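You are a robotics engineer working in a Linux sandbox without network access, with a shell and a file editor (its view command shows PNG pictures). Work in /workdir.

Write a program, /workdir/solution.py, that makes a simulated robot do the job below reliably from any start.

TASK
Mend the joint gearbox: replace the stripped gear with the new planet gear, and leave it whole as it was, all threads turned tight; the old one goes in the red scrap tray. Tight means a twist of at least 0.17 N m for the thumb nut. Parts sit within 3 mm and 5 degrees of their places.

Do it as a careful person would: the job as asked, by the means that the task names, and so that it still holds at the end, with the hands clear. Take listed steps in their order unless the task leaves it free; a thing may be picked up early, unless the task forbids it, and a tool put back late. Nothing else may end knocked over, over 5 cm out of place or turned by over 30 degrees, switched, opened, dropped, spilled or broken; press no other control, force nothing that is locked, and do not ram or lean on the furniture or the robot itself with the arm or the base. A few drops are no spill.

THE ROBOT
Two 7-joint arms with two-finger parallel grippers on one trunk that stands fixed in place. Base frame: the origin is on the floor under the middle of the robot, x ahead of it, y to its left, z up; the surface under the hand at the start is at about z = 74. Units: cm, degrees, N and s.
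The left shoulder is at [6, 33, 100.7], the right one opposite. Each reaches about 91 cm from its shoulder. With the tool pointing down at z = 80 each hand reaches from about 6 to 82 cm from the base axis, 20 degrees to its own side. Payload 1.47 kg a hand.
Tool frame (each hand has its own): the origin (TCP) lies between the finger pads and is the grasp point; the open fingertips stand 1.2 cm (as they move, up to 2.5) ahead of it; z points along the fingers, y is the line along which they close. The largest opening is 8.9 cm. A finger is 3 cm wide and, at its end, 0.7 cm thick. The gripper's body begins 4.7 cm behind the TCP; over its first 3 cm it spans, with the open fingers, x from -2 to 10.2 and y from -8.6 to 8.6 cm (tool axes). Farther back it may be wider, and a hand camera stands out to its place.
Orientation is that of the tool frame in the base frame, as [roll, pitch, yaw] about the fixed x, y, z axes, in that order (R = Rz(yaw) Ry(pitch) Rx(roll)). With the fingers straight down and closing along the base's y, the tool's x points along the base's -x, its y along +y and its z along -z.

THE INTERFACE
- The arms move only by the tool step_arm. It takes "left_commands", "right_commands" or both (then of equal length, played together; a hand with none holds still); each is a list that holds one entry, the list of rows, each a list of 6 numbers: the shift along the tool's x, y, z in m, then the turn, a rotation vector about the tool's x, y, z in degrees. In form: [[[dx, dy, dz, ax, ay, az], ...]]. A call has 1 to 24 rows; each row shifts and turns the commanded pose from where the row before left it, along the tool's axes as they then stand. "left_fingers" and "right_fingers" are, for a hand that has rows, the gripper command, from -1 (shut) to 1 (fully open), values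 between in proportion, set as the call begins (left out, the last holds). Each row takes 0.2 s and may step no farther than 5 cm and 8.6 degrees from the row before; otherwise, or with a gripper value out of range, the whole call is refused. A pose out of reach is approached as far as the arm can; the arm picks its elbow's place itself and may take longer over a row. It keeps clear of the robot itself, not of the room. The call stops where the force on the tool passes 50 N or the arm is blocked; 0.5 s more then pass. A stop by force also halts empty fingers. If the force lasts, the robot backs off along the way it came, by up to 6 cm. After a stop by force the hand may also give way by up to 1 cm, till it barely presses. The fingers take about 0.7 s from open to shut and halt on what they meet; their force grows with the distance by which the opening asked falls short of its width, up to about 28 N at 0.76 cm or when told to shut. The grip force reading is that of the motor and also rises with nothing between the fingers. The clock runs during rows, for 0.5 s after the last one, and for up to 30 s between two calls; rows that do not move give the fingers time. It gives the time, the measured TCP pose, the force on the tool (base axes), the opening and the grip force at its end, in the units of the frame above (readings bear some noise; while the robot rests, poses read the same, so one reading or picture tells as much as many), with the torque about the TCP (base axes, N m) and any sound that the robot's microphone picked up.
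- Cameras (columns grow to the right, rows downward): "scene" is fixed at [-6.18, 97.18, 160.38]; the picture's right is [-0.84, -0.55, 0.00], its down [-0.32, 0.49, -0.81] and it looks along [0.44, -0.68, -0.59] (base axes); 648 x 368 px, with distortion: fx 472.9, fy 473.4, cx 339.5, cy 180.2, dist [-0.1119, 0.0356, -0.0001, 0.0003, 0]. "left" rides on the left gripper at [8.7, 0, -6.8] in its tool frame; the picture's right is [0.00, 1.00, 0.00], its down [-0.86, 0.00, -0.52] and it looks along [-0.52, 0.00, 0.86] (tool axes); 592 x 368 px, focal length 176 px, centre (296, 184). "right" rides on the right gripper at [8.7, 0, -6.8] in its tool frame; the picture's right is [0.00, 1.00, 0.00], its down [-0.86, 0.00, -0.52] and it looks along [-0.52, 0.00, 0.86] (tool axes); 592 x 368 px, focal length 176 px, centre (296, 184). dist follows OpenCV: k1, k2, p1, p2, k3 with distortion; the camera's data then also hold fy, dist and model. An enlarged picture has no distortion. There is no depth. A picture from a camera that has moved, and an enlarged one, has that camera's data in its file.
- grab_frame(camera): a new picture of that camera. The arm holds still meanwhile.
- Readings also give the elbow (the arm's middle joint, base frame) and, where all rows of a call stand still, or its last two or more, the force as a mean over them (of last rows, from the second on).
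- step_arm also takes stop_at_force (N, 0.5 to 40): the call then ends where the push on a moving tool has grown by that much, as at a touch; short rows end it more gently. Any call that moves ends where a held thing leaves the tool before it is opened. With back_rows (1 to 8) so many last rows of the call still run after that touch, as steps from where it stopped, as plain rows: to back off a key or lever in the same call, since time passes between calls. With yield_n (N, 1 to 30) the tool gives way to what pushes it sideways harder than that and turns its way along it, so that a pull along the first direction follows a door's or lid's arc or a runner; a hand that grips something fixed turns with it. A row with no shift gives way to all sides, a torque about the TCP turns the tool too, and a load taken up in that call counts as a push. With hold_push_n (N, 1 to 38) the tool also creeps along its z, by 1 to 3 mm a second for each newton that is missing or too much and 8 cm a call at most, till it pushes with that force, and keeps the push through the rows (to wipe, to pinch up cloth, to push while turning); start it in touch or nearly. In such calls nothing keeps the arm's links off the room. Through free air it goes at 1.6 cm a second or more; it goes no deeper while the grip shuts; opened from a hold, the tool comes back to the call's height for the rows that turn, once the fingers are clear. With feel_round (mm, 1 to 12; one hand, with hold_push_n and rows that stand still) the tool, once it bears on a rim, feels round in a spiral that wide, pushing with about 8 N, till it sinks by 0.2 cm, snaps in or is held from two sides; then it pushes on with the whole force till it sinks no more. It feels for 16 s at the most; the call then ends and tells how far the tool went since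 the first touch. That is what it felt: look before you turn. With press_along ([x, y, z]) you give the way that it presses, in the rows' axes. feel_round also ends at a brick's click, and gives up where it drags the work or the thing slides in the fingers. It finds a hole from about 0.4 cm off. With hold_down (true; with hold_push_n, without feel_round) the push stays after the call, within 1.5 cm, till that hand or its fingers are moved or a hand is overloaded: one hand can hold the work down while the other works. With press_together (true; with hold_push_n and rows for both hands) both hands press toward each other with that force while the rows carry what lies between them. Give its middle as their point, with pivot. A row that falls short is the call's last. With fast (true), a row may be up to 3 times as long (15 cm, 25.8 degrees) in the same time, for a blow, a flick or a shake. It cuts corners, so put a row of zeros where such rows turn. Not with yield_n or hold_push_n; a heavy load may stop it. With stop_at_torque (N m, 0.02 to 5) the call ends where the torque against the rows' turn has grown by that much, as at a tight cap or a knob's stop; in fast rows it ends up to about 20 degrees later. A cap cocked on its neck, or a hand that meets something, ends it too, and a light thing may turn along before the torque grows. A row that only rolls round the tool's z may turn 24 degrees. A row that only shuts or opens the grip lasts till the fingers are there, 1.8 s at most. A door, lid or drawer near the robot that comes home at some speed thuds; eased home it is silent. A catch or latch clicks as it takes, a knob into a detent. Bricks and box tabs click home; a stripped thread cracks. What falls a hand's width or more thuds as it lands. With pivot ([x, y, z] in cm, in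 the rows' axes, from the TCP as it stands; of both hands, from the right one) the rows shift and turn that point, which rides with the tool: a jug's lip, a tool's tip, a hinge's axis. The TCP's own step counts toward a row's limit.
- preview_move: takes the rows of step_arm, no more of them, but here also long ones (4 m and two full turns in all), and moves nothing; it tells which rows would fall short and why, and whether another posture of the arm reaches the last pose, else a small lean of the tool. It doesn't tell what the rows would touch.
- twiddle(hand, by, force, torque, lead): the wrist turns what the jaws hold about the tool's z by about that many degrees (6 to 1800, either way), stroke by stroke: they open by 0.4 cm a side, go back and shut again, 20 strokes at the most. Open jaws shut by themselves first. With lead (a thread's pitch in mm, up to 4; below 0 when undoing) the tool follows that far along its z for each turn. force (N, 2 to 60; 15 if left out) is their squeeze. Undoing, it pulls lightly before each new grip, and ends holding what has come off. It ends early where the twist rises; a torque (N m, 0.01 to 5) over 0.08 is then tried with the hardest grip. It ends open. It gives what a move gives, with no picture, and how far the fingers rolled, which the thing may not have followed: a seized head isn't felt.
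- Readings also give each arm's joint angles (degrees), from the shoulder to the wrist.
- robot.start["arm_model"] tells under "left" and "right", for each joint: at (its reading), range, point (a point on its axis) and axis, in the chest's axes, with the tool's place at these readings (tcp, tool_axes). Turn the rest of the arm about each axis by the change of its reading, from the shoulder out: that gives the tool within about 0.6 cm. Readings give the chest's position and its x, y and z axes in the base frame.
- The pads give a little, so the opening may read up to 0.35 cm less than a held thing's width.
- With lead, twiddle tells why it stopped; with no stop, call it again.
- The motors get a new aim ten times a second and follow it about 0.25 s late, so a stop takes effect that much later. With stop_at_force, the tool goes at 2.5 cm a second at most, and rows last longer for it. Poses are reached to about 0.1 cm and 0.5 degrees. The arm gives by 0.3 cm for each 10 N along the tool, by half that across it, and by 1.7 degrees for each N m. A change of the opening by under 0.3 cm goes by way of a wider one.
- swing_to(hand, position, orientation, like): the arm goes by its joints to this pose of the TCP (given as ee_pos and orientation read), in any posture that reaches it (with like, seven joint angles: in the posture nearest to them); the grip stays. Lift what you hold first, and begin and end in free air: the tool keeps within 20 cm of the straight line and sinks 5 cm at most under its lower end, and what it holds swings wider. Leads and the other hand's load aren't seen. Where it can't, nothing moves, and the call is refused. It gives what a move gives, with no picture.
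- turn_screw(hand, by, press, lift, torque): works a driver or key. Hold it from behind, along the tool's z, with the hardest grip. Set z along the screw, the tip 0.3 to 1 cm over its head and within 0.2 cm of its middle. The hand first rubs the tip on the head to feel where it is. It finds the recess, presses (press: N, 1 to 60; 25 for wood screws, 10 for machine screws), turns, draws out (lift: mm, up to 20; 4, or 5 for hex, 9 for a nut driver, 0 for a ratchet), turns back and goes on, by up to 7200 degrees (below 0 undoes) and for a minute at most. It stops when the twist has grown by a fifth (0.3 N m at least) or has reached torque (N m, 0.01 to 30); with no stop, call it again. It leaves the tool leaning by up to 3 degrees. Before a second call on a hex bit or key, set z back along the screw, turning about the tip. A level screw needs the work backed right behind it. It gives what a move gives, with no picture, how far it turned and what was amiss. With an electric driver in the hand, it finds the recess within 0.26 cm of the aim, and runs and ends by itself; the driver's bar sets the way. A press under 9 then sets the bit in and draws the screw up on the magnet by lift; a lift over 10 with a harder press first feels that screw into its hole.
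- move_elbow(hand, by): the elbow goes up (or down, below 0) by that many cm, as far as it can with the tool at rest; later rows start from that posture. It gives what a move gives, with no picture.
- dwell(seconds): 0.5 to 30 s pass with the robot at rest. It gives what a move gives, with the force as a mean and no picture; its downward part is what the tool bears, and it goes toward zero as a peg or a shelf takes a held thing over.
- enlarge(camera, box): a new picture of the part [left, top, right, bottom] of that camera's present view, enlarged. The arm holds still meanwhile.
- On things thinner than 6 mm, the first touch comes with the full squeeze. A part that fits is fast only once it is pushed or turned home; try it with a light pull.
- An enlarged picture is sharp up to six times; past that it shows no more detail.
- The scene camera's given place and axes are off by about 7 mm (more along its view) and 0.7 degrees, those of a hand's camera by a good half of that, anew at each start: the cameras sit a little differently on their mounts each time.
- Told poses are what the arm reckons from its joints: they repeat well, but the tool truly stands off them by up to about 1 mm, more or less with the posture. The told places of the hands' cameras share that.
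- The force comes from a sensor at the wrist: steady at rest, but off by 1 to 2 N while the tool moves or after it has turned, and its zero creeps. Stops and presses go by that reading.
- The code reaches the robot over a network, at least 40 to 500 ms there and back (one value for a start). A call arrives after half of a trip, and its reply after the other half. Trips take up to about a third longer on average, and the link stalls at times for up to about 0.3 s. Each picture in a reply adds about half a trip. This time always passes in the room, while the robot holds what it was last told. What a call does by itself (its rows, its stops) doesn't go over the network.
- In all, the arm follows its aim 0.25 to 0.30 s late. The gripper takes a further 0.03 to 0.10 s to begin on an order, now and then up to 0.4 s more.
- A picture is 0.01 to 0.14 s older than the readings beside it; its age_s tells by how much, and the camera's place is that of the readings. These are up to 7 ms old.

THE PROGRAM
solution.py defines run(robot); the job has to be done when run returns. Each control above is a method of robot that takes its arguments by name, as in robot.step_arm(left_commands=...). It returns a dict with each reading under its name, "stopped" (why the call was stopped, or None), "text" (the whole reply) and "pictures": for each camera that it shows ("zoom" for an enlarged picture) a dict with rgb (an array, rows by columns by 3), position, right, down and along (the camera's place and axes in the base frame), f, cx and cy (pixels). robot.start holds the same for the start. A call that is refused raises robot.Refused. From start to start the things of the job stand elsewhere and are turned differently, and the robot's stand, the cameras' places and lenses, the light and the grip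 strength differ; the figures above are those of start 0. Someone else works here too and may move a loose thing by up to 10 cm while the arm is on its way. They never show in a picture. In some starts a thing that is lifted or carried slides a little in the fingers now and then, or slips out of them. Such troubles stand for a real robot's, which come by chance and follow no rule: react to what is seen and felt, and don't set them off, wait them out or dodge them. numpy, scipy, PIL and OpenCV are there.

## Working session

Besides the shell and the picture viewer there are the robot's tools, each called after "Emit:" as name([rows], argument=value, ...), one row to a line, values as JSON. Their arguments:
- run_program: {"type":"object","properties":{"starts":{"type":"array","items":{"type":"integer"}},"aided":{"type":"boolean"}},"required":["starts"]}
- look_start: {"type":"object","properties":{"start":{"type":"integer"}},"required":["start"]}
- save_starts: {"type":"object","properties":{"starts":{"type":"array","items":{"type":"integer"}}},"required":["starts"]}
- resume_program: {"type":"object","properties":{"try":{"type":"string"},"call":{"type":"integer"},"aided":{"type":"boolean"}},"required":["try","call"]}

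Start 0 reads:
time_s: 0.0
left_ee_pos: [39.43, 36.0, 107.13]
left_orientation: [-179.9, 0.1, 179.9]
left_wrist_force: [0.0, 0.0, 0.0]
left_moment: [0.0, 0.0, 0.0]
left_gripper_width: 8.88
left_finger_force: 0.0
left_joint angles: [-64.4, -41.4, 40.8, 124.7, 25.8, 89.2, 148.0]
left_elbow: [1.99, 16.7, 125.31]
right_ee_pos: [46.3, -0.49, 110.62]
right_orientation: [180.0, 0.0, 179.9]
right_wrist_force: [0.0, 0.0, 0.0]
right_moment: [0.0, 0.0, 0.0]
right_gripper_width: 8.88
right_finger_force: 0.1
right_joint angles: [27.7, 9.0, 12.7, 83.4, -2.0, 87.8, -139.6]
right_elbow: [14.01, -27.51, 128.81]
chest position: [-0.02, -0.0, 100.71]
chest axes: [[1.0, 0.0, 0.0], [0.0, 1.0, 0.0], [0.0, 0.0, 1.0]]
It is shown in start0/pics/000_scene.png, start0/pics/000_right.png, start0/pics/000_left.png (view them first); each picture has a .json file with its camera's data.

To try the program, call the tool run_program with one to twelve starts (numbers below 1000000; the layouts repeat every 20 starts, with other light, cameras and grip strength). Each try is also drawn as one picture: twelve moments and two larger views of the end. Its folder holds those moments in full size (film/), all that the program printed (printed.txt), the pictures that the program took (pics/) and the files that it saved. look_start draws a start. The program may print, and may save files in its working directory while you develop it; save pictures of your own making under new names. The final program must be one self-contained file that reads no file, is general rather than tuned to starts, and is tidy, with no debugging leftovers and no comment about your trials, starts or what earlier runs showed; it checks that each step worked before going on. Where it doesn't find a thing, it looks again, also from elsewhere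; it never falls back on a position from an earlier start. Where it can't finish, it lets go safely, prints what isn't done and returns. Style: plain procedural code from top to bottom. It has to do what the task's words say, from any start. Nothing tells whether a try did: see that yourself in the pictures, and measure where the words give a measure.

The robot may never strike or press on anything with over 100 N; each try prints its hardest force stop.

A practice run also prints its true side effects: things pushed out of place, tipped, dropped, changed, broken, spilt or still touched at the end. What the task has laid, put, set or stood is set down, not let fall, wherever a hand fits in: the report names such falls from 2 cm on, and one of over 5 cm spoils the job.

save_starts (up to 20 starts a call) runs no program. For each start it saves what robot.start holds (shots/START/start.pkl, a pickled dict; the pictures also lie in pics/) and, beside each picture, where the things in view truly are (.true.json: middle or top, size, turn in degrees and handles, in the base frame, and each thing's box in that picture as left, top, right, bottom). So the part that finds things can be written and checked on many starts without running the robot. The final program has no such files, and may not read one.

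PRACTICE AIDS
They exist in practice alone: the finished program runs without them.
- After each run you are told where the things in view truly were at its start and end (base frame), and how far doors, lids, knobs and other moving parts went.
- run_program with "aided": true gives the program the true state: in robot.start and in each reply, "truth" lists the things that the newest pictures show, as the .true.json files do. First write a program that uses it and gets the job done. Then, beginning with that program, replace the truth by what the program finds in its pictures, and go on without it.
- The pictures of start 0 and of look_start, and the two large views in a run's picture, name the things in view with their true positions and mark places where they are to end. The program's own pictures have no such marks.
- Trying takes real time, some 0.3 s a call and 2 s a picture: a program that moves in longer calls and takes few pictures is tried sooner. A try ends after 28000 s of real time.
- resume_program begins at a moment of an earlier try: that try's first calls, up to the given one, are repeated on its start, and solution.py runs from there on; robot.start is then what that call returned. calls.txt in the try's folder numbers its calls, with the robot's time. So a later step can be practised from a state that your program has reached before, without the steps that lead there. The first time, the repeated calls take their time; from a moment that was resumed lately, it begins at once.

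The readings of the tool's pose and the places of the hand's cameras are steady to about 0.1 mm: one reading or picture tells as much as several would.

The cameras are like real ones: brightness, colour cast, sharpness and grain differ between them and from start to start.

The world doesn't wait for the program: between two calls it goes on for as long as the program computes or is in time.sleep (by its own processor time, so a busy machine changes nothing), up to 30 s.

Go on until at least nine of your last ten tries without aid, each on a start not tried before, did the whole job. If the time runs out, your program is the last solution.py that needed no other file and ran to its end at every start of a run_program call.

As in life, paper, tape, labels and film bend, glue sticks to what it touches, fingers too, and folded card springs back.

```bash
cd /workdir; ls -laR . | head -50; cat start0/pics/*.json; nproc; free -g; python3 -c "import cv2,scipy,numpy;print(cv2.__version__,scipy.__version__,numpy.__version__)"
```

```text
.:
total 16
drwxr-xr-x  4 agent agent 4096 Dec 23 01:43 .
drwxr-xr-x 22 root  root  4096 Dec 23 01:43 ..
drwxr-xr-x  2 agent agent 4096 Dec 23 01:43 pics
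drwxr-xr-x  3 agent agent 4096 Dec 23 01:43 start0

./pics:
total 8
drwxr-xr-x 2 agent agent 4096 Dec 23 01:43 .
drwxr-xr-x 4 agent agent 4096 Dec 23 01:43 ..

./start0:
total 12
drwxr-xr-x 3 agent agent 4096 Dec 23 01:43 .
drwxr-xr-x 4 agent agent 4096 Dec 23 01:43 ..
drwxr-xr-x 2 agent agent 4096 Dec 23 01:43 pics

./start0/pics:
total 964
drwxr-xr-x 2 agent agent   4096 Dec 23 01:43 .
drwxr-xr-x 3 agent agent   4096 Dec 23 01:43 ..
-rw-r--r-- 1 agent agent    195 Jan  1  1970 000_left.json
-rw-r--r-- 1 agent agent 294054 Jan  1  1970 000_left.png
-rw-r--r-- 1 agent agent    195 Jan  1  1970 000_right.json
-rw-r--r-- 1 agent agent 323165 Jan  1  1970 000_right.png
-rw-r--r-- 1 agent agent    275 Jan  1  1970 000_scene.json
-rw-r--r-- 1 agent agent 347802 Jan  1  1970 000_scene.png
{"position": [30.82, 36.02, 113.83], "right": [0.0023, 1.0, -0.0026], "down": [0.8552, -0.0006, 0.5183], "along": [0.5183, -0.0034, -0.8552], "f": 175.6, "cx": 296.0, "cy": 184.0, "age_s": 0.029}{"position": [37.65, -0.49, 117.39], "right": [0.0031, 1.0, -0.0006], "down": [0.8559, -0.0024, 0.5172], "along": [0.5172, -0.0021, -0.8559], "f": 175.6, "cx": 296.0, "cy": 184.0, "age_s": 0.048}{"position": [-6.18, 97.18, 160.38], "right": [-0.8384, -0.545, 0.0], "down": [-0.3203, 0.4928, -0.8091], "along": [0.4409, -0.6784, -0.5877], "f": 472.9, "cx": 339.5, "cy": 180.2, "fy": 473.4, "dist": [-0.1119, 0.0356, -0.0001, 0.0003, 0], "model": "radial", "age_s": 0.029}2
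               total        used        free      shared  buff/cache   available
Mem:               3           0           3           0           0           3
Swap:              0           0           0
4.12.0 1.16.1 2.3.5
```

View /workdir/start0/pics/000_scene.png

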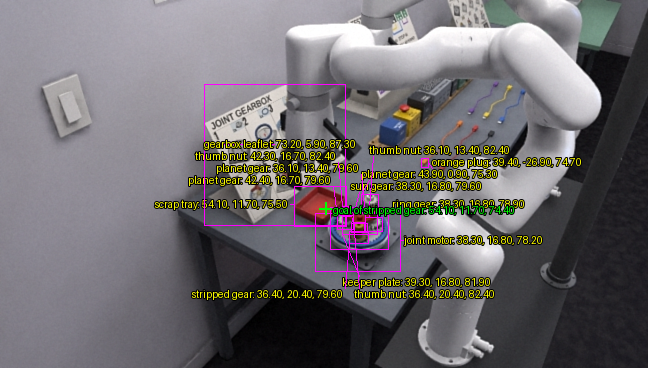

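View /workdir/start0/pics/000_right.png

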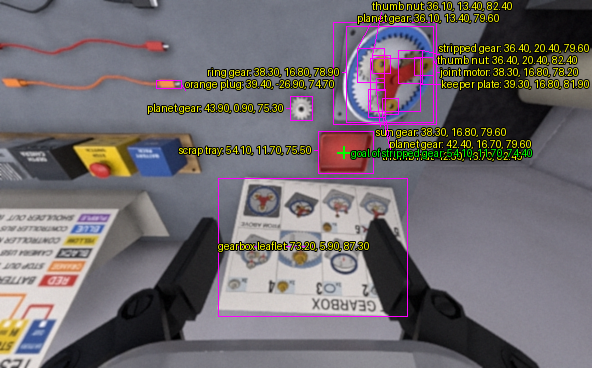

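View /workdir/start0/pics/000_left.png

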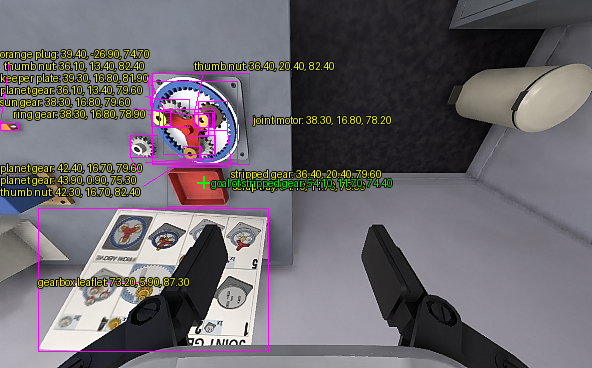

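Emit:
save_starts(starts=[0,1,2,3,4,5,6,7,8,9,10,11,12,13,14,15,16,17,18,19])

```text
shots/0: start.pkl, pics/000_scene.true.json, pics/000_right.true.json, pics/000_left.true.json
shots/1: start.pkl, pics/000_scene.true.json, pics/000_right.true.json, pics/000_left.true.json
shots/2: start.pkl, pics/000_scene.true.json, pics/000_right.true.json, pics/000_left.true.json
shots/3: start.pkl, pics/000_scene.true.json, pics/000_right.true.json, pics/000_left.true.json
shots/4: start.pkl, pics/000_scene.true.json, pics/000_right.true.json, pics/000_left.true.json
shots/5: start.pkl, pics/000_scene.true.json, pics/000_right.true.json, pics/000_left.true.json
shots/6: start.pkl, pics/000_scene.true.json, pics/000_right.true.json, pics/000_left.true.json
shots/7: start.pkl, pics/000_scene.true.json, pics/000_right.true.json, pics/000_left.true.json
shots/8: start.pkl, pics/000_scene.true.json, pics/000_right.true.json, pics/000_left.true.json
shots/9: start.pkl, pics/000_scene.true.json, pics/000_right.true.json, pics/000_left.true.json
shots/10: start.pkl, pics/000_scene.true.json, pics/000_right.true.json, pics/000_left.true.json
shots/11: start.pkl, pics/000_scene.true.json, pics/000_right.true.json, pics/000_left.true.json
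shots/12: start.pkl, pics/000_scene.true.json, pics/000_right.true.json, pics/000_left.true.json
shots/13: start.pkl, pics/000_scene.true.json, pics/000_right.true.json, pics/000_left.true.json
shots/14: start.pkl, pics/000_scene.true.json, pics/000_right.true.json, pics/000_left.true.json
shots/15: start.pkl, pics/000_scene.true.json, pics/000_right.true.json, pics/000_left.true.json
shots/16: start.pkl, pics/000_scene.true.json, pics/000_right.true.json, pics/000_left.true.json
shots/17: start.pkl, pics/000_scene.true.json, pics/000_right.true.json, pics/000_left.true.json
shots/18: start.pkl, pics/000_scene.true.json, pics/000_right.true.json, pics/000_left.true.json
shots/19: start.pkl, pics/000_scene.true.json, pics/000_right.true.json, pics/000_left.true.json
```

```bash
cd /workdir; ls -R shots/0; cat shots/0/pics/*right.true.json; python3 -c "
import pickle
d=pickle.load(open('shots/0/start.pkl','rb'))
for k,v in d.items():
    if k!='pictures': print(k,':',v)
print({k:list(v.keys()) for k,v in d['pictures'].items()})
"
```

```text
shots/0:
pics
start.pkl

shots/0/pics:
000_left.json
000_left.png
000_left.true.json
000_right.json
000_right.png
000_right.true.json
000_scene.json
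000_scene.png
000_scene.true.json
{"time_s": 0.0, "things": [{"name": "joint motor", "centre": [38.3, 16.8, 78.2], "size": [16.8, 16.8, 8.4], "yaw": -92.0, "tilt": 0, "foot_top_z": [74.0, 82.4], "box": [333, 22, 436, 124]}, {"name": "ring gear", "centre": [38.3, 16.8, 78.9], "size": [15.0, 15.0, 1.2], "yaw": -2.0, "tilt": 0, "foot_top_z": [78.3, 79.5], "box": [346, 26, 433, 122]}, {"name": "sun gear", "centre": [38.3, 16.8, 79.6], "size": [4.1, 4.1, 2.6], "yaw": -92.0, "tilt": 0, "foot_top_z": [78.3, 80.9], "box": [376, 78, 384, 90]}, {"name": "planet gear", "centre": [42.4, 16.7, 79.6], "size": [4.9, 5.0, 2.6], "yaw": -2.0, "tilt": 0, "foot_top_z": [78.3, 80.9], "box": [368, 89, 385, 117]}, {"name": "planet gear", "centre": [43.9, 0.9, 75.3], "size": [4.9, 5.0, 2.6], "yaw": 56.0, "tilt": 0, "foot_top_z": [74.0, 76.6], "box": [290, 96, 312, 120]}, {"name": "planet gear", "centre": [36.1, 13.4, 79.6], "size": [4.9, 5.0, 2.6], "yaw": -122.0, "tilt": 0, "foot_top_z": [78.3, 80.9], "box": [357, 48, 384, 82]}, {"name": "keeper plate", "centre": [39.3, 16.8, 81.9], "size": [9.2, 8.2, 1.9], "yaw": -92.0, "tilt": 0, "foot_top_z": [80.9, 82.8], "box": [370, 58, 420, 111]}, {"name": "thumb nut", "centre": [42.3, 16.7, 82.4], "size": [2.4, 2.4, 1.8], "yaw": -92.0, "tilt": 0, "foot_top_z": [81.5, 83.3], "box": [382, 98, 398, 114]}, {"name": "thumb nut", "centre": [36.4, 20.4, 82.4], "size": [2.4, 2.4, 1.8], "yaw": -92.0, "tilt": 0, "foot_top_z": [81.5, 83.3], "box": [414, 57, 433, 75]}, {"name": "thumb nut", "centre": [36.1, 13.4, 82.4], "size": [2.4, 2.4, 1.8], "yaw": -92.0, "tilt": 0, "foot_top_z": [81.5, 83.3], "box": [372, 55, 390, 73]}, {"name": "stripped gear", "centre": [36.4, 20.4, 79.6], "size": [4.7, 5.0, 2.6], "yaw": 118.0, "tilt": 0, "foot_top_z": [78.3, 80.9], "box": [398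, 50, 422, 83]}, {"name": "red scrap tray", "top": [54.1, 11.7, 74.4], "size": [11.2, 9.2], "yaw": 91.0}, {"name": "scrap tray", "centre": [54.1, 11.7, 75.5], "size": [12.0, 10.0, 3.0], "yaw": 91.0, "tilt": 0, "foot_top_z": [74.0, 77.0], "box": [318, 131, 373, 173]}, {"name": "gearbox leaflet", "centre": [73.2, 5.9, 87.3], "size": [42.0, 19.3, 26.5], "yaw": -95.0, "tilt": 0, "foot_top_z": [74.0, 100.5], "box": [218, 178, 407, 316]}, {"name": "orange plug", "centre": [39.4, -26.9, 74.7], "size": [1.4, 1.4, 5.0], "yaw": 0.0, "tilt": 90, "foot_top_z": [74.0, 75.4], "box": [156, 80, 181, 88]}]}stopped : None
text : time_s: 0.0
left_ee_pos: [39.43, 36.0, 107.13]
left_orientation: [-179.9, 0.1, 179.9]
left_wrist_force: [0.0, 0.0, 0.0]
left_moment: [0.0, 0.0, 0.0]
left_gripper_width: 8.88
left_finger_force: 0.0
left_joint angles: [-64.4, -41.4, 40.8, 124.7, 25.8, 89.2, 148.0]
left_elbow: [1.99, 16.7, 125.31]
right_ee_pos: [46.3, -0.49, 110.62]
right_orientation: [180.0, 0.0, 179.9]
right_wrist_force: [0.0, 0.0, 0.0]
right_moment: [0.0, 0.0, 0.0]
right_gripper_width: 8.88
right_finger_force: 0.1
right_joint angles: [27.7, 9.0, 12.7, 83.4, -2.0, 87.8, -139.6]
right_elbow: [14.01, -27.51, 128.81]
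chest position: [-0.02, -0.0, 100.71]
chest axes: [[1.0, 0.0, 0.0], [0.0, 1.0, 0.0], [0.0, 0.0, 1.0]]
time_s : 0.0
left_ee_pos : [39.43, 36.0, 107.13]
left_orientation : [-179.9, 0.1, 179.9]
left_wrist_force : [0.0, 0.0, 0.0]
left_moment : [0.0, 0.0, 0.0]
left_gripper_width : 8.88
left_finger_force : 0.0
left_joint angles : [-64.4, -41.4, 40.8, 124.7, 25.8, 89.2, 148.0]
left_elbow : [1.99, 16.7, 125.31]
right_ee_pos : [46.3, -0.49, 110.62]
right_orientation : [180.0, 0.0, 179.9]
right_wrist_force : [0.0, 0.0, 0.0]
right_moment : [0.0, 0.0, 0.0]
right_gripper_width : 8.88
right_finger_force : 0.1
right_joint angles : [27.7, 9.0, 12.7, 83.4, -2.0, 87.8, -139.6]
right_elbow : [14.01, -27.51, 128.81]
chest position : [-0.02, -0.0, 100.71]
chest axes : [[1.0, 0.0, 0.0], [0.0, 1.0, 0.0], [0.0, 0.0, 1.0]]
arm_model : {'left': {'at': [-64.43, -41.42, 40.79, 124.65, 25.75, 89.16, 148.01], 'range': [[-175.0, 175.0], [-116.0, 118.0], [-175.0, 175.0], [-3.0, 181.0], [-175.0, 175.0], [-95.0, 178.0], [-175.0, 175.0]], 'point': [[6.0, 33.0, 0.0], [6.0, 33.0, 0.0], [-2.36, 15.51, 21.97], [2.02, 16.72, 24.6], [32.94, 32.04, 31.1], [32.94, 32.04, 31.1], [39.41, 36.04, 21.4]], 'axis': [[0.0, 0.0, -1.0], [-0.9021, 0.4316, 0.0], [0.2855, 0.5968, -0.7499], [-0.4716, 0.7687, 0.4322], [-0.8487, -0.5287, 0.0144], [-0.5288, 0.8487, -0.0025], [-0.0016, 0.002, 1.0]], 'slides': [False, False, False, False, False, False, False], 'tcp': [39.43, 36.01, 6.42], 'tool_axes': [[-1.0, 0.0011, -0.0016], [0.0011, 1.0, -0.002], [0.0016, -0.002, -1.0]]}, 'right': {'at': [27.67, 8.96, 12.68, 83.42, -1.98, 87.83, -139.61], 'range': [[-175.0, 175.0], [-116.0, 118.0], [-175.0, 175.0], [-3.0, 181.0], [-175.0, 175.0], [-95.0, 178.0], [-175.0, 175.0]], 'point': [[6.0, -33.0, 0.0], [6.0, -33.0, 0.0], [10.04, -30.88, 28.94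], [13.99, -27.51, 28.14], [40.5, -5.4, 34.59], [40.5, -5.4, 34.59], [46.3, -0.49, 24.89]], 'axis': [[0.0, 0.0, 1.0], [-0.4643, 0.8857, 0.0], [0.1379, 0.0723, 0.9878], [-0.6451, 0.7634, 0.0342], [0.7624, 0.646, -0.0378], [-0.6464, 0.763, -0.0003], [0.0002, -0.0002, -1.0]], 'slides': [False, False, False, False, False, False, False], 'tcp': [46.3, -0.49, 9.91], 'tool_axes': [[-1.0, 0.002, -0.0002], [0.002, 1.0, -0.0002], [0.0002, -0.0002, -1.0]]}}
{'scene': ['position', 'right', 'down', 'along', 'f', 'cx', 'cy', 'fy', 'dist', 'model', 'age_s', 'rgb'], 'right': ['position', 'right', 'down', 'along', 'f', 'cx', 'cy', 'age_s', 'rgb'], 'left': ['position', 'right', 'down', 'along', 'f', 'cx', 'cy', 'age_s', 'rgb']}
```

```bash
cd /workdir; cat > summ.py <<'E'
import json,pickle,glob
import numpy as np
from PIL import Image
for s in range(20):
    d=pickle.load(open(f'shots/{s}/start.pkl','rb'))
    th={}
    for c in ['scene','left','right']:
        for t in json.load(open(f'shots/{s}/pics/000_{c}.true.json'))['things']:
            th[(t['name'],tuple(t.get('centre',t.get('top'))))]=t
    print('==',s,'L',d['left_ee_pos'],d['left_orientation'],'R',d['right_ee_pos'],d['right_orientation'],d['chest position'],d['pictures']['scene']['position'])
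    print('   ', '; '.join(f"{k[0]} {list(k[1])} {t['yaw']}" + (str(t['size']) if k[0] in('joint motor','scrap tray','keeper plate','stripped gear') else '') for k,t in sorted(th.items()) if k[0] not in('red scrap tray',)))
for c in ['scene','left','right']:
  for h in range(2):
    ims=[pickle.load(open(f'shots/{s}/start.pkl','rb'))['pictures'][c]['rgb'] for s in range(h*9,h*9+9)]
    Image.fromarray(np.vstack([np.hstack(ims[i*3:i*3+3]) for i in range(3)])).save(f'/tmp/m_{c}{h}.png')
E
python3 summ.py
```

```text
== 0 L [39.43, 36.0, 107.13] [-179.9, 0.1, 179.9] R [46.3, -0.49, 110.62] [180.0, 0.0, 179.9] [-0.02, -0.0, 100.71] [ -6.18  97.18 160.38]
    gearbox leaflet [73.2, 5.9, 87.3] -95.0; joint motor [38.3, 16.8, 78.2] -92.0[16.8, 16.8, 8.4]; keeper plate [39.3, 16.8, 81.9] -92.0[9.2, 8.2, 1.9]; orange plug [39.4, -26.9, 74.7] 0.0; planet gear [36.1, 13.4, 79.6] -122.0; planet gear [42.4, 16.7, 79.6] -2.0; planet gear [43.9, 0.9, 75.3] 56.0; ring gear [38.3, 16.8, 78.9] -2.0; scrap tray [54.1, 11.7, 75.5] 91.0[12.0, 10.0, 3.0]; stripped gear [36.4, 20.4, 79.6] 118.0[4.7, 5.0, 2.6]; sun gear [38.3, 16.8, 79.6] -92.0; thumb nut [36.1, 13.4, 82.4] -92.0; thumb nut [36.4, 20.4, 82.4] -92.0; thumb nut [42.3, 16.7, 82.4] -92.0
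== 1 L [44.2, 13.87, 104.39] [-180.0, 0.0, -180.0] R [36.44, -14.49, 111.08] [-180.0, 0.0, 179.9] [-0.01, 0.0, 100.68] [ 21.39 -53.55 152.97]
    gearbox leaflet [75.0, -1.3, 87.3] -92.0; joint motor [36.5, -3.5, 78.2] -81.0[16.8, 16.8, 8.4]; keeper plate [37.5, -3.3, 81.9] -81.0[9.2, 8.2, 1.9]; orange plug [39.4, -36.9, 74.7] 0.0; planet gear [35.0, -7.3, 79.6] -111.0; planet gear [40.5, -2.9, 79.6] 9.0; planet gear [50.7, -22.8, 75.3] -2.0; red plug [33.2, -36.9, 74.7] 0.0; ring gear [36.5, -3.5, 78.9] 9.0; scrap tray [46.5, 15.5, 75.5] -90.0[12.0, 10.0, 3.0]; stripped gear [34.0, -0.4, 79.6] 129.0[4.7, 5.0, 2.6]; sun gear [36.5, -3.5, 79.6] -81.0; thumb nut [34.0, -0.3, 82.4] -81.0; thumb nut [35.0, -7.3, 82.4] -81.0; thumb nut [40.5, -2.9, 82.4] -81.0
== 2 L [46.64, 30.01, 104.11] [-180.0, 0.0, -179.9] R [43.77, -14.78, 104.19] [-179.9, 0.0, -179.7] [-0.01, 0.02, 100.7] [  1.28 -89.54 149.62]
    black plug [27.0, -31.9, 74.6] 0.0; joint motor [44.7, 2.2, 78.2] -107.0[16.8, 16.8, 8.4]; keeper plate [45.7, 1.9, 81.9] -107.0[9.2, 8.2, 1.9]; orange plug [39.4, -31.9, 74.7] 0.0; planet gear [27.3, -10.0, 75.3] -16.0; planet gear [41.7, -0.5, 79.6] -137.0; planet gear [48.6, 1.0, 79.6] -17.0; red plug [33.2, -31.9, 74.7] 0.0; ring gear [44.7, 2.2, 78.9] -17.0; scrap tray [46.5, 20.5, 75.5] -90.0[12.0, 10.0, 3.0]; stripped gear [43.8, 6.1, 79.6] 103.0[4.7, 5.0, 2.6]; sun gear [44.7, 2.2, 79.6] -107.0; thumb nut [41.7, -0.5, 82.4] -107.0; thumb nut [43.8, 6.2, 82.4] -107.0; thumb nut [48.5, 1.0, 82.4] -107.0
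== 3 L [44.97, 10.95, 105.44] [180.0, 0.0, 180.0] R [54.06, -30.69, 101.8] [180.0, 0.1, -180.0] [0.02, 0.02, 100.7] [ -2.58  79.41 150.97]
    black plug [32.0, -36.9, 74.6] 0.0; joint motor [50.2, -4.7, 78.2] -62.0[16.8, 16.8, 8.4]; keeper plate [51.1, -4.2, 81.9] -62.0[9.2, 8.2, 1.9]; orange plug [44.4, -36.9, 74.7] 0.0; planet gear [48.7, -26.9, 75.3] 119.0; planet gear [50.1, -8.7, 79.6] -92.0; planet gear [53.8, -2.7, 79.6] 28.0; red plug [38.2, -36.9, 74.7] 0.0; ring gear [50.2, -4.7, 78.9] 28.0; scrap tray [51.5, 15.5, 75.5] -90.0[12.0, 10.0, 3.0]; stripped gear [46.8, -2.6, 79.6] 148.0[4.7, 5.0, 2.6]; sun gear [50.2, -4.7, 79.6] -62.0; thumb nut [46.7, -2.5, 82.4] -62.0; thumb nut [50.1, -8.7, 82.4] -62.0; thumb nut [53.8, -2.8, 82.4] -62.0
== 4 L [38.84, 5.14, 108.47] [180.0, 0.0, -179.9] R [38.48, -25.61, 109.84] [-180.0, 0.0, -179.9] [0.0, -0.02, 100.7] [ 20.52 -18.73 167.61]
    black plug [37.0, -41.9, 74.6] 0.0; joint motor [41.2, -14.7, 78.2] -106.0[16.8, 16.8, 8.4]; keeper plate [42.2, -15.0, 81.9] -106.0[9.2, 8.2, 1.9]; orange plug [49.4, -41.9, 74.7] 0.0; planet gear [38.2, -17.5, 79.6] -136.0; planet gear [45.1, -15.8, 79.6] -16.0; planet gear [56.3, -7.3, 75.3] -73.0; red plug [43.2, -41.9, 74.7] 0.0; ring gear [41.2, -14.7, 78.9] -16.0; scrap tray [56.5, 10.5, 75.5] -90.0[12.0, 10.0, 3.0]; stripped gear [40.2, -10.9, 79.6] 104.0[4.7, 5.0, 2.6]; sun gear [41.2, -14.7, 79.6] -106.0; thumb nut [38.3, -17.5, 82.4] -106.0; thumb nut [40.2, -10.8, 82.4] -106.0; thumb nut [45.1, -15.8, 82.4] -106.0
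== 5 L [45.17, 10.07, 104.79] [-180.0, 0.0, -180.0] R [39.66, -23.84, 109.14] [-180.0, 0.0, -179.9] [0.01, 0.0, 100.7] [ 15.9   86.9  150.37]
    black plug [37.0, -41.9, 74.6] 0.0; joint motor [50.7, -9.2, 78.2] -80.0[16.8, 16.8, 8.4]; keeper plate [51.8, -9.0, 81.9] -80.0[9.2, 8.2, 1.9]; orange plug [49.4, -41.9, 74.7] 0.0; planet gear [40.5, -28.1, 75.3] 144.0; planet gear [49.3, -13.0, 79.6] -110.0; planet gear [54.7, -8.5, 79.6] 10.0; red plug [43.2, -41.9, 74.7] 0.0; ring gear [50.7, -9.2, 78.9] 10.0; scrap tray [56.5, 10.5, 75.5] -90.0[12.0, 10.0, 3.0]; stripped gear [48.2, -6.1, 79.6] 130.0[4.7, 5.0, 2.6]; sun gear [50.7, -9.2, 79.6] -80.0; thumb nut [48.1, -6.1, 82.4] -80.0; thumb nut [49.3, -13.0, 82.4] -80.0; thumb nut [54.7, -8.5, 82.4] -80.0
== 6 L [38.7, 6.16, 107.37] [-180.0, 0.0, -179.9] R [43.27, -26.51, 101.02] [180.0, 0.0, -180.0] [0.0, -0.0, 100.71] [ 51.55 -66.33 147.32]
    black plug [42.0, -41.9, 74.6] 0.0; joint motor [55.9, -11.6, 78.2] -86.0[16.8, 16.8, 8.4]; keeper plate [57.0, -11.5, 81.9] -86.0[9.2, 8.2, 1.9]; orange plug [54.4, -41.9, 74.7] 0.0; planet gear [54.2, -15.3, 79.6] -116.0; planet gear [56.8, -29.7, 75.3] 124.0; planet gear [60.0, -11.3, 79.6] 4.0; red plug [48.2, -41.9, 74.7] 0.0; ring gear [55.9, -11.6, 78.9] 4.0; scrap tray [61.5, 10.5, 75.5] -90.0[12.0, 10.0, 3.0]; stripped gear [53.7, -8.3, 79.6] 124.0[4.7, 5.0, 2.6]; sun gear [55.9, -11.6, 79.6] -86.0; thumb nut [53.6, -8.3, 82.4] -86.0; thumb nut [54.2, -15.3, 82.4] -86.0; thumb nut [60.0, -11.3, 82.4] -86.0
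== 7 L [38.33, 8.01, 110.58] [180.0, 0.0, 180.0] R [47.41, -30.59, 102.56] [180.0, 0.0, -180.0] [0.0, 0.0, 100.69] [ 18.97  46.56 148.47]
    black plug [27.0, -41.9, 74.6] 0.0; joint motor [36.7, -10.0, 78.2] -132.0[16.8, 16.8, 8.4]; keeper plate [37.5, -10.7, 81.9] -132.0[9.2, 8.2, 1.9]; orange plug [39.4, -41.9, 74.7] 0.0; planet gear [32.8, -11.3, 79.6] -162.0; planet gear [39.7, -12.7, 79.6] -42.0; planet gear [60.1, -15.6, 75.3] -107.0; red plug [33.2, -41.9, 74.7] 0.0; ring gear [36.7, -10.0, 78.9] -42.0; scrap tray [46.5, 10.5, 75.5] -90.0[12.0, 10.0, 3.0]; stripped gear [37.6, -6.1, 79.6] 78.0[4.7, 5.0, 2.6]; sun gear [36.7, -10.0, 79.6] -132.0; thumb nut [32.9, -11.3, 82.4] -132.0; thumb nut [37.6, -6.1, 82.4] -132.0; thumb nut [39.7, -12.7, 82.4] -132.0
== 8 L [46.04, 4.85, 98.85] [-180.0, 0.0, -180.0] R [35.28, -29.9, 111.51] [179.9, 0.1, -179.9] [-0.02, -0.01, 100.7] [ 22.53 -70.91 148.18]
    gearbox leaflet [73.9, -6.3, 87.3] -92.0; joint motor [51.6, -14.5, 78.2] -98.0[16.8, 16.8, 8.4]; keeper plate [52.6, -14.7, 81.9] -98.0[9.2, 8.2, 1.9]; orange plug [39.4, -41.9, 74.7] 0.0; planet gear [32.8, -19.3, 75.3] 140.0; planet gear [49.1, -17.8, 79.6] -128.0; planet gear [55.6, -15.1, 79.6] -8.0; red plug [33.2, -41.9, 74.7] 0.0; ring gear [51.6, -14.5, 78.9] -8.0; scrap tray [31.4, -4.9, 75.5] -44.0[12.0, 10.0, 3.0]; stripped gear [50.1, -10.9, 79.6] 112.0[4.7, 5.0, 2.6]; sun gear [51.6, -14.5, 79.6] -98.0; thumb nut [49.1, -17.7, 82.4] -98.0; thumb nut [50.0, -10.8, 82.4] -98.0; thumb nut [55.6, -15.1, 82.4] -98.0
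== 9 L [42.57, 18.14, 106.88] [-180.0, 0.0, -179.9] R [44.43, -24.09, 101.01] [-179.9, 0.0, -180.0] [-0.01, -0.01, 100.7] [ 31.33 -77.61 139.18]
    gearbox leaflet [72.4, -11.2, 87.3] -78.0; joint motor [30.1, -5.6, 78.2] -84.0[16.8, 16.8, 8.4]; keeper plate [31.1, -5.5, 81.9] -84.0[9.2, 8.2, 1.9]; orange plug [39.4, -46.9, 74.7] 0.0; planet gear [28.5, -9.4, 79.6] -114.0; planet gear [34.1, -5.2, 79.6] 6.0; planet gear [50.8, -8.2, 75.3] -137.0; red plug [33.2, -46.9, 74.7] 0.0; ring gear [30.1, -5.6, 78.9] 6.0; scrap tray [46.5, 5.5, 75.5] -90.0[12.0, 10.0, 3.0]; stripped gear [27.7, -2.4, 79.6] 126.0[4.7, 5.0, 2.6]; sun gear [30.1, -5.6, 79.6] -84.0; thumb nut [27.7, -2.4, 82.4] -84.0; thumb nut [28.5, -9.4, 82.4] -84.0; thumb nut [34.1, -5.2, 82.4] -84.0
== 10 L [45.37, 8.76, 103.94] [-180.0, 0.0, 179.9] R [42.17, -33.13, 100.95] [180.0, 0.0, -179.9] [0.0, -0.0, 100.69] [ 22.04 -76.14 139.46]
    black plug [32.0, -46.9, 74.6] 0.0; joint motor [38.2, -15.3, 78.2] -64.0[16.8, 16.8, 8.4]; keeper plate [39.1, -14.9, 81.9] -64.0[9.2, 8.2, 1.9]; orange plug [44.4, -46.9, 74.7] 0.0; planet gear [37.9, -19.4, 79.6] -94.0; planet gear [41.8, -13.5, 79.6] 26.0; planet gear [56.0, -24.7, 75.3] -120.0; red plug [38.2, -46.9, 74.7] 0.0; ring gear [38.2, -15.3, 78.9] 26.0; scrap tray [51.5, 5.5, 75.5] -90.0[12.0, 10.0, 3.0]; stripped gear [34.9, -13.1, 79.6] 146.0[4.7, 5.0, 2.6]; sun gear [38.2, -15.3, 79.6] -64.0; thumb nut [34.8, -13.1, 82.4] -64.0; thumb nut [37.9, -19.4, 82.4] -64.0; thumb nut [41.8, -13.5, 82.4] -64.0
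== 11 L [42.65, 32.24, 105.55] [-180.0, 0.1, -179.9] R [44.74, -12.0, 101.55] [-180.0, 0.1, 180.0] [0.0, 0.01, 100.68] [ 26.4   -1.45 171.91]
    black plug [32.0, -26.9, 74.6] 0.0; joint motor [45.0, 5.6, 78.2] -90.0[16.8, 16.8, 8.4]; keeper plate [46.0, 5.6, 81.9] -90.0[9.2, 8.2, 1.9]; orange plug [44.4, -26.9, 74.7] 0.0; planet gear [43.0, 2.0, 79.6] -120.0; planet gear [49.0, 5.6, 79.6] 0.0; planet gear [60.3, 0.7, 75.3] -162.0; red plug [38.2, -26.9, 74.7] 0.0; ring gear [45.0, 5.6, 78.9] 0.0; scrap tray [51.5, 25.5, 75.5] -90.0[12.0, 10.0, 3.0]; stripped gear [42.9, 9.0, 79.6] 120.0[4.7, 5.0, 2.6]; sun gear [45.0, 5.6, 79.6] -90.0; thumb nut [42.9, 9.0, 82.4] -90.0; thumb nut [43.0, 2.0, 82.4] -90.0; thumb nut [49.0, 5.6, 82.4] -90.0
== 12 L [35.29, 16.96, 111.13] [180.0, 0.0, -180.0] R [35.86, -15.74, 110.22] [180.0, 0.0, -180.0] [-0.01, -0.01, 100.72] [ 38.39  63.09 144.45]
    black plug [37.0, -26.9, 74.6] 0.0; joint motor [44.3, 0.1, 78.2] -90.0[16.8, 16.8, 8.4]; keeper plate [45.4, 0.1, 81.9] -90.0[9.2, 8.2, 1.9]; orange plug [49.4, -26.9, 74.7] 0.0; planet gear [42.3, -3.4, 79.6] -120.0; planet gear [48.4, 0.1, 79.6] 0.0; planet gear [62.1, -14.4, 75.3] -114.0; red plug [43.2, -26.9, 74.7] 0.0; ring gear [44.3, 0.1, 78.9] 0.0; stripped gear [42.3, 3.5, 79.6] 120.0[4.7, 5.0, 2.6]; sun gear [44.3, 0.1, 79.6] -90.0; thumb nut [42.3, -3.4, 82.4] -90.0; thumb nut [42.3, 3.6, 82.4] -90.0; thumb nut [48.4, 0.1, 82.4] -90.0
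== 13 L [45.31, 9.41, 103.53] [-180.0, 0.0, -179.9] R [43.96, -22.19, 109.33] [-180.0, 0.0, -180.0] [0.02, 0.01, 100.71] [ 19.85 -85.74 168.31]
    gearbox leaflet [77.2, -4.7, 87.3] -88.0; joint motor [44.8, -11.0, 78.2] -63.0[16.8, 16.8, 8.4]; keeper plate [45.7, -10.5, 81.9] -63.0[9.2, 8.2, 1.9]; orange plug [49.4, -41.9, 74.7] 0.0; planet gear [44.6, -15.0, 79.6] -93.0; planet gear [48.4, -9.1, 79.6] 27.0; planet gear [61.2, -0.2, 75.3] -68.0; red plug [43.2, -41.9, 74.7] 0.0; ring gear [44.8, -11.0, 78.9] 27.0; scrap tray [56.5, 10.5, 75.5] -90.0[12.0, 10.0, 3.0]; stripped gear [41.4, -8.8, 79.6] 147.0[4.7, 5.0, 2.6]; sun gear [44.8, -11.0, 79.6] -63.0; thumb nut [41.4, -8.8, 82.4] -63.0; thumb nut [44.6, -15.0, 82.4] -63.0; thumb nut [48.4, -9.1, 82.4] -63.0
== 14 L [46.25, 2.58, 108.27] [180.0, 0.0, 180.0] R [37.36, -42.44, 109.63] [179.9, 0.1, -180.0] [0.01, -0.01, 100.7] [-20.4  -97.68 164.47]
    gearbox leaflet [71.1, -1.0, 87.3] -89.0; joint motor [32.7, -17.7, 78.2] -78.0[16.8, 16.8, 8.4]; keeper plate [33.7, -17.5, 81.9] -78.0[9.2, 8.2, 1.9]; orange plug [39.4, -36.9, 74.7] 0.0; planet gear [31.4, -21.6, 79.6] -108.0; planet gear [36.6, -16.8, 79.6] 12.0; planet gear [54.1, -23.9, 75.3] -122.0; red plug [33.2, -36.9, 74.7] 0.0; ring gear [32.7, -17.7, 78.9] 12.0; scrap tray [50.9, -3.9, 75.5] 83.0[12.0, 10.0, 3.0]; stripped gear [30.0, -14.8, 79.6] 132.0[4.7, 5.0, 2.6]; sun gear [32.7, -17.7, 79.6] -78.0; thumb nut [29.9, -14.7, 82.4] -78.0; thumb nut [31.4, -21.6, 82.4] -78.0; thumb nut [36.6, -16.8, 82.4] -78.0
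== 15 L [41.21, 20.99, 106.25] [179.8, 0.2, 180.0] R [36.98, -12.88, 108.41] [180.0, 0.0, -180.0] [0.01, 0.01, 100.72] [ 14.33 -62.14 177.48]
    black plug [32.0, -26.9, 74.6] 0.0; joint motor [55.7, 6.1, 78.2] -97.0[16.8, 16.8, 8.4]; keeper plate [56.7, 6.0, 81.9] -97.0[9.2, 8.2, 1.9]; orange plug [44.4, -26.9, 74.7] 0.0; planet gear [51.6, -8.2, 75.3] 8.0; planet gear [53.3, 2.8, 79.6] -127.0; planet gear [59.7, 5.6, 79.6] -7.0; red plug [38.2, -26.9, 74.7] 0.0; ring gear [55.7, 6.1, 78.9] -7.0; scrap tray [51.5, 25.5, 75.5] -90.0[12.0, 10.0, 3.0]; stripped gear [54.1, 9.7, 79.6] 113.0[4.7, 5.0, 2.6]; sun gear [55.7, 6.1, 79.6] -97.0; thumb nut [53.3, 2.8, 82.4] -97.0; thumb nut [54.1, 9.8, 82.4] -97.0; thumb nut [59.7, 5.6, 82.4] -97.0
== 16 L [36.07, 15.31, 110.15] [180.0, 0.0, 180.0] R [44.37, -13.24, 104.43] [180.0, 0.1, 180.0] [0.01, -0.01, 100.7] [   5.2  -120.02  172.77]
    black plug [32.0, -26.9, 74.6] 0.0; joint motor [42.0, 2.5, 78.2] -107.0[16.8, 16.8, 8.4]; keeper plate [43.0, 2.2, 81.9] -107.0[9.2, 8.2, 1.9]; orange plug [44.4, -26.9, 74.7] 0.0; planet gear [39.1, -0.3, 79.6] -137.0; planet gear [44.5, -17.8, 75.3] -169.0; planet gear [45.9, 1.3, 79.6] -17.0; red plug [38.2, -26.9, 74.7] 0.0; ring gear [42.0, 2.5, 78.9] -17.0; scrap tray [51.5, 25.5, 75.5] -90.0[12.0, 10.0, 3.0]; stripped gear [41.1, 6.4, 79.6] 103.0[4.7, 5.0, 2.6]; sun gear [42.0, 2.5, 79.6] -107.0; thumb nut [39.1, -0.3, 82.4] -107.0; thumb nut [41.1, 6.4, 82.4] -107.0; thumb nut [45.9, 1.3, 82.4] -107.0
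== 17 L [44.85, 11.42, 102.23] [180.0, 0.0, 180.0] R [38.72, -25.28, 109.53] [-180.0, 0.0, -179.9] [-0.01, -0.01, 100.69] [-17.48 -51.62 139.75]
    black plug [27.0, -31.9, 74.6] 0.0; joint motor [30.8, -6.1, 78.2] -94.0[16.8, 16.8, 8.4]; keeper plate [31.9, -6.2, 81.9] -94.0[9.2, 8.2, 1.9]; orange plug [39.4, -31.9, 74.7] 0.0; planet gear [28.6, -9.5, 79.6] -124.0; planet gear [34.9, -6.4, 79.6] -4.0; planet gear [54.1, -10.7, 75.3] 118.0; red plug [33.2, -31.9, 74.7] 0.0; ring gear [30.8, -6.1, 78.9] -4.0; scrap tray [51.7, 7.3, 75.5] -145.0[12.0, 10.0, 3.0]; stripped gear [29.1, -2.6, 79.6] 116.0[4.7, 5.0, 2.6]; sun gear [30.8, -6.1, 79.6] -94.0; thumb nut [28.6, -9.5, 82.4] -94.0; thumb nut [29.0, -2.5, 82.4] -94.0; thumb nut [34.9, -6.4, 82.4] -94.0
== 18 L [44.52, 12.6, 101.43] [-180.0, 0.0, 180.0] R [35.96, -15.55, 110.82] [180.0, 0.1, -180.0] [-0.01, -0.0, 100.69] [ 2.7850e+01 -1.4000e-01  1.6812e+02]
    black plug [37.0, -41.9, 74.6] 0.0; joint motor [53.8, -6.7, 78.2] -99.0[16.8, 16.8, 8.4]; keeper plate [54.9, -6.8, 81.9] -99.0[9.2, 8.2, 1.9]; planet gear [51.3, -9.9, 79.6] -129.0; planet gear [53.5, -25.8, 75.3] -63.0; planet gear [57.9, -7.3, 79.6] -9.0; ring gear [53.8, -6.7, 78.9] -9.0; scrap tray [56.5, 10.5, 75.5] -90.0[12.0, 10.0, 3.0]; stripped gear [52.4, -3.0, 79.6] 111.0[4.7, 5.0, 2.6]; sun gear [53.8, -6.7, 79.6] -99.0; thumb nut [51.3, -9.9, 82.4] -99.0; thumb nut [52.4, -2.9, 82.4] -99.0; thumb nut [57.8, -7.3, 82.4] -99.0
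== 19 L [39.1, 2.94, 109.77] [-180.0, 0.0, -179.9] R [42.91, -31.83, 104.96] [-180.0, 0.0, 180.0] [0.0, 0.02, 100.7] [ 39.17  56.88 143.21]
    black plug [37.0, -41.9, 74.6] 0.0; joint motor [42.8, -13.3, 78.2] -86.0[16.8, 16.8, 8.4]; keeper plate [43.9, -13.3, 81.9] -86.0[9.2, 8.2, 1.9]; orange plug [49.4, -41.9, 74.7] 0.0; planet gear [41.0, -17.0, 79.6] -116.0; planet gear [46.9, -13.1, 79.6] 4.0; planet gear [58.7, -22.4, 75.3] 160.0; red plug [43.2, -41.9, 74.7] 0.0; ring gear [42.8, -13.3, 78.9] 4.0; scrap tray [62.7, -4.5, 75.5] -28.0[12.0, 10.0, 3.0]; stripped gear [40.6, -10.0, 79.6] 124.0[4.7, 5.0, 2.6]; sun gear [42.8, -13.3, 79.6] -86.0; thumb nut [40.6, -10.0, 82.4] -86.0; thumb nut [41.0, -17.0, 82.4] -86.0; thumb nut [46.9, -13.1, 82.4] -86.0
```

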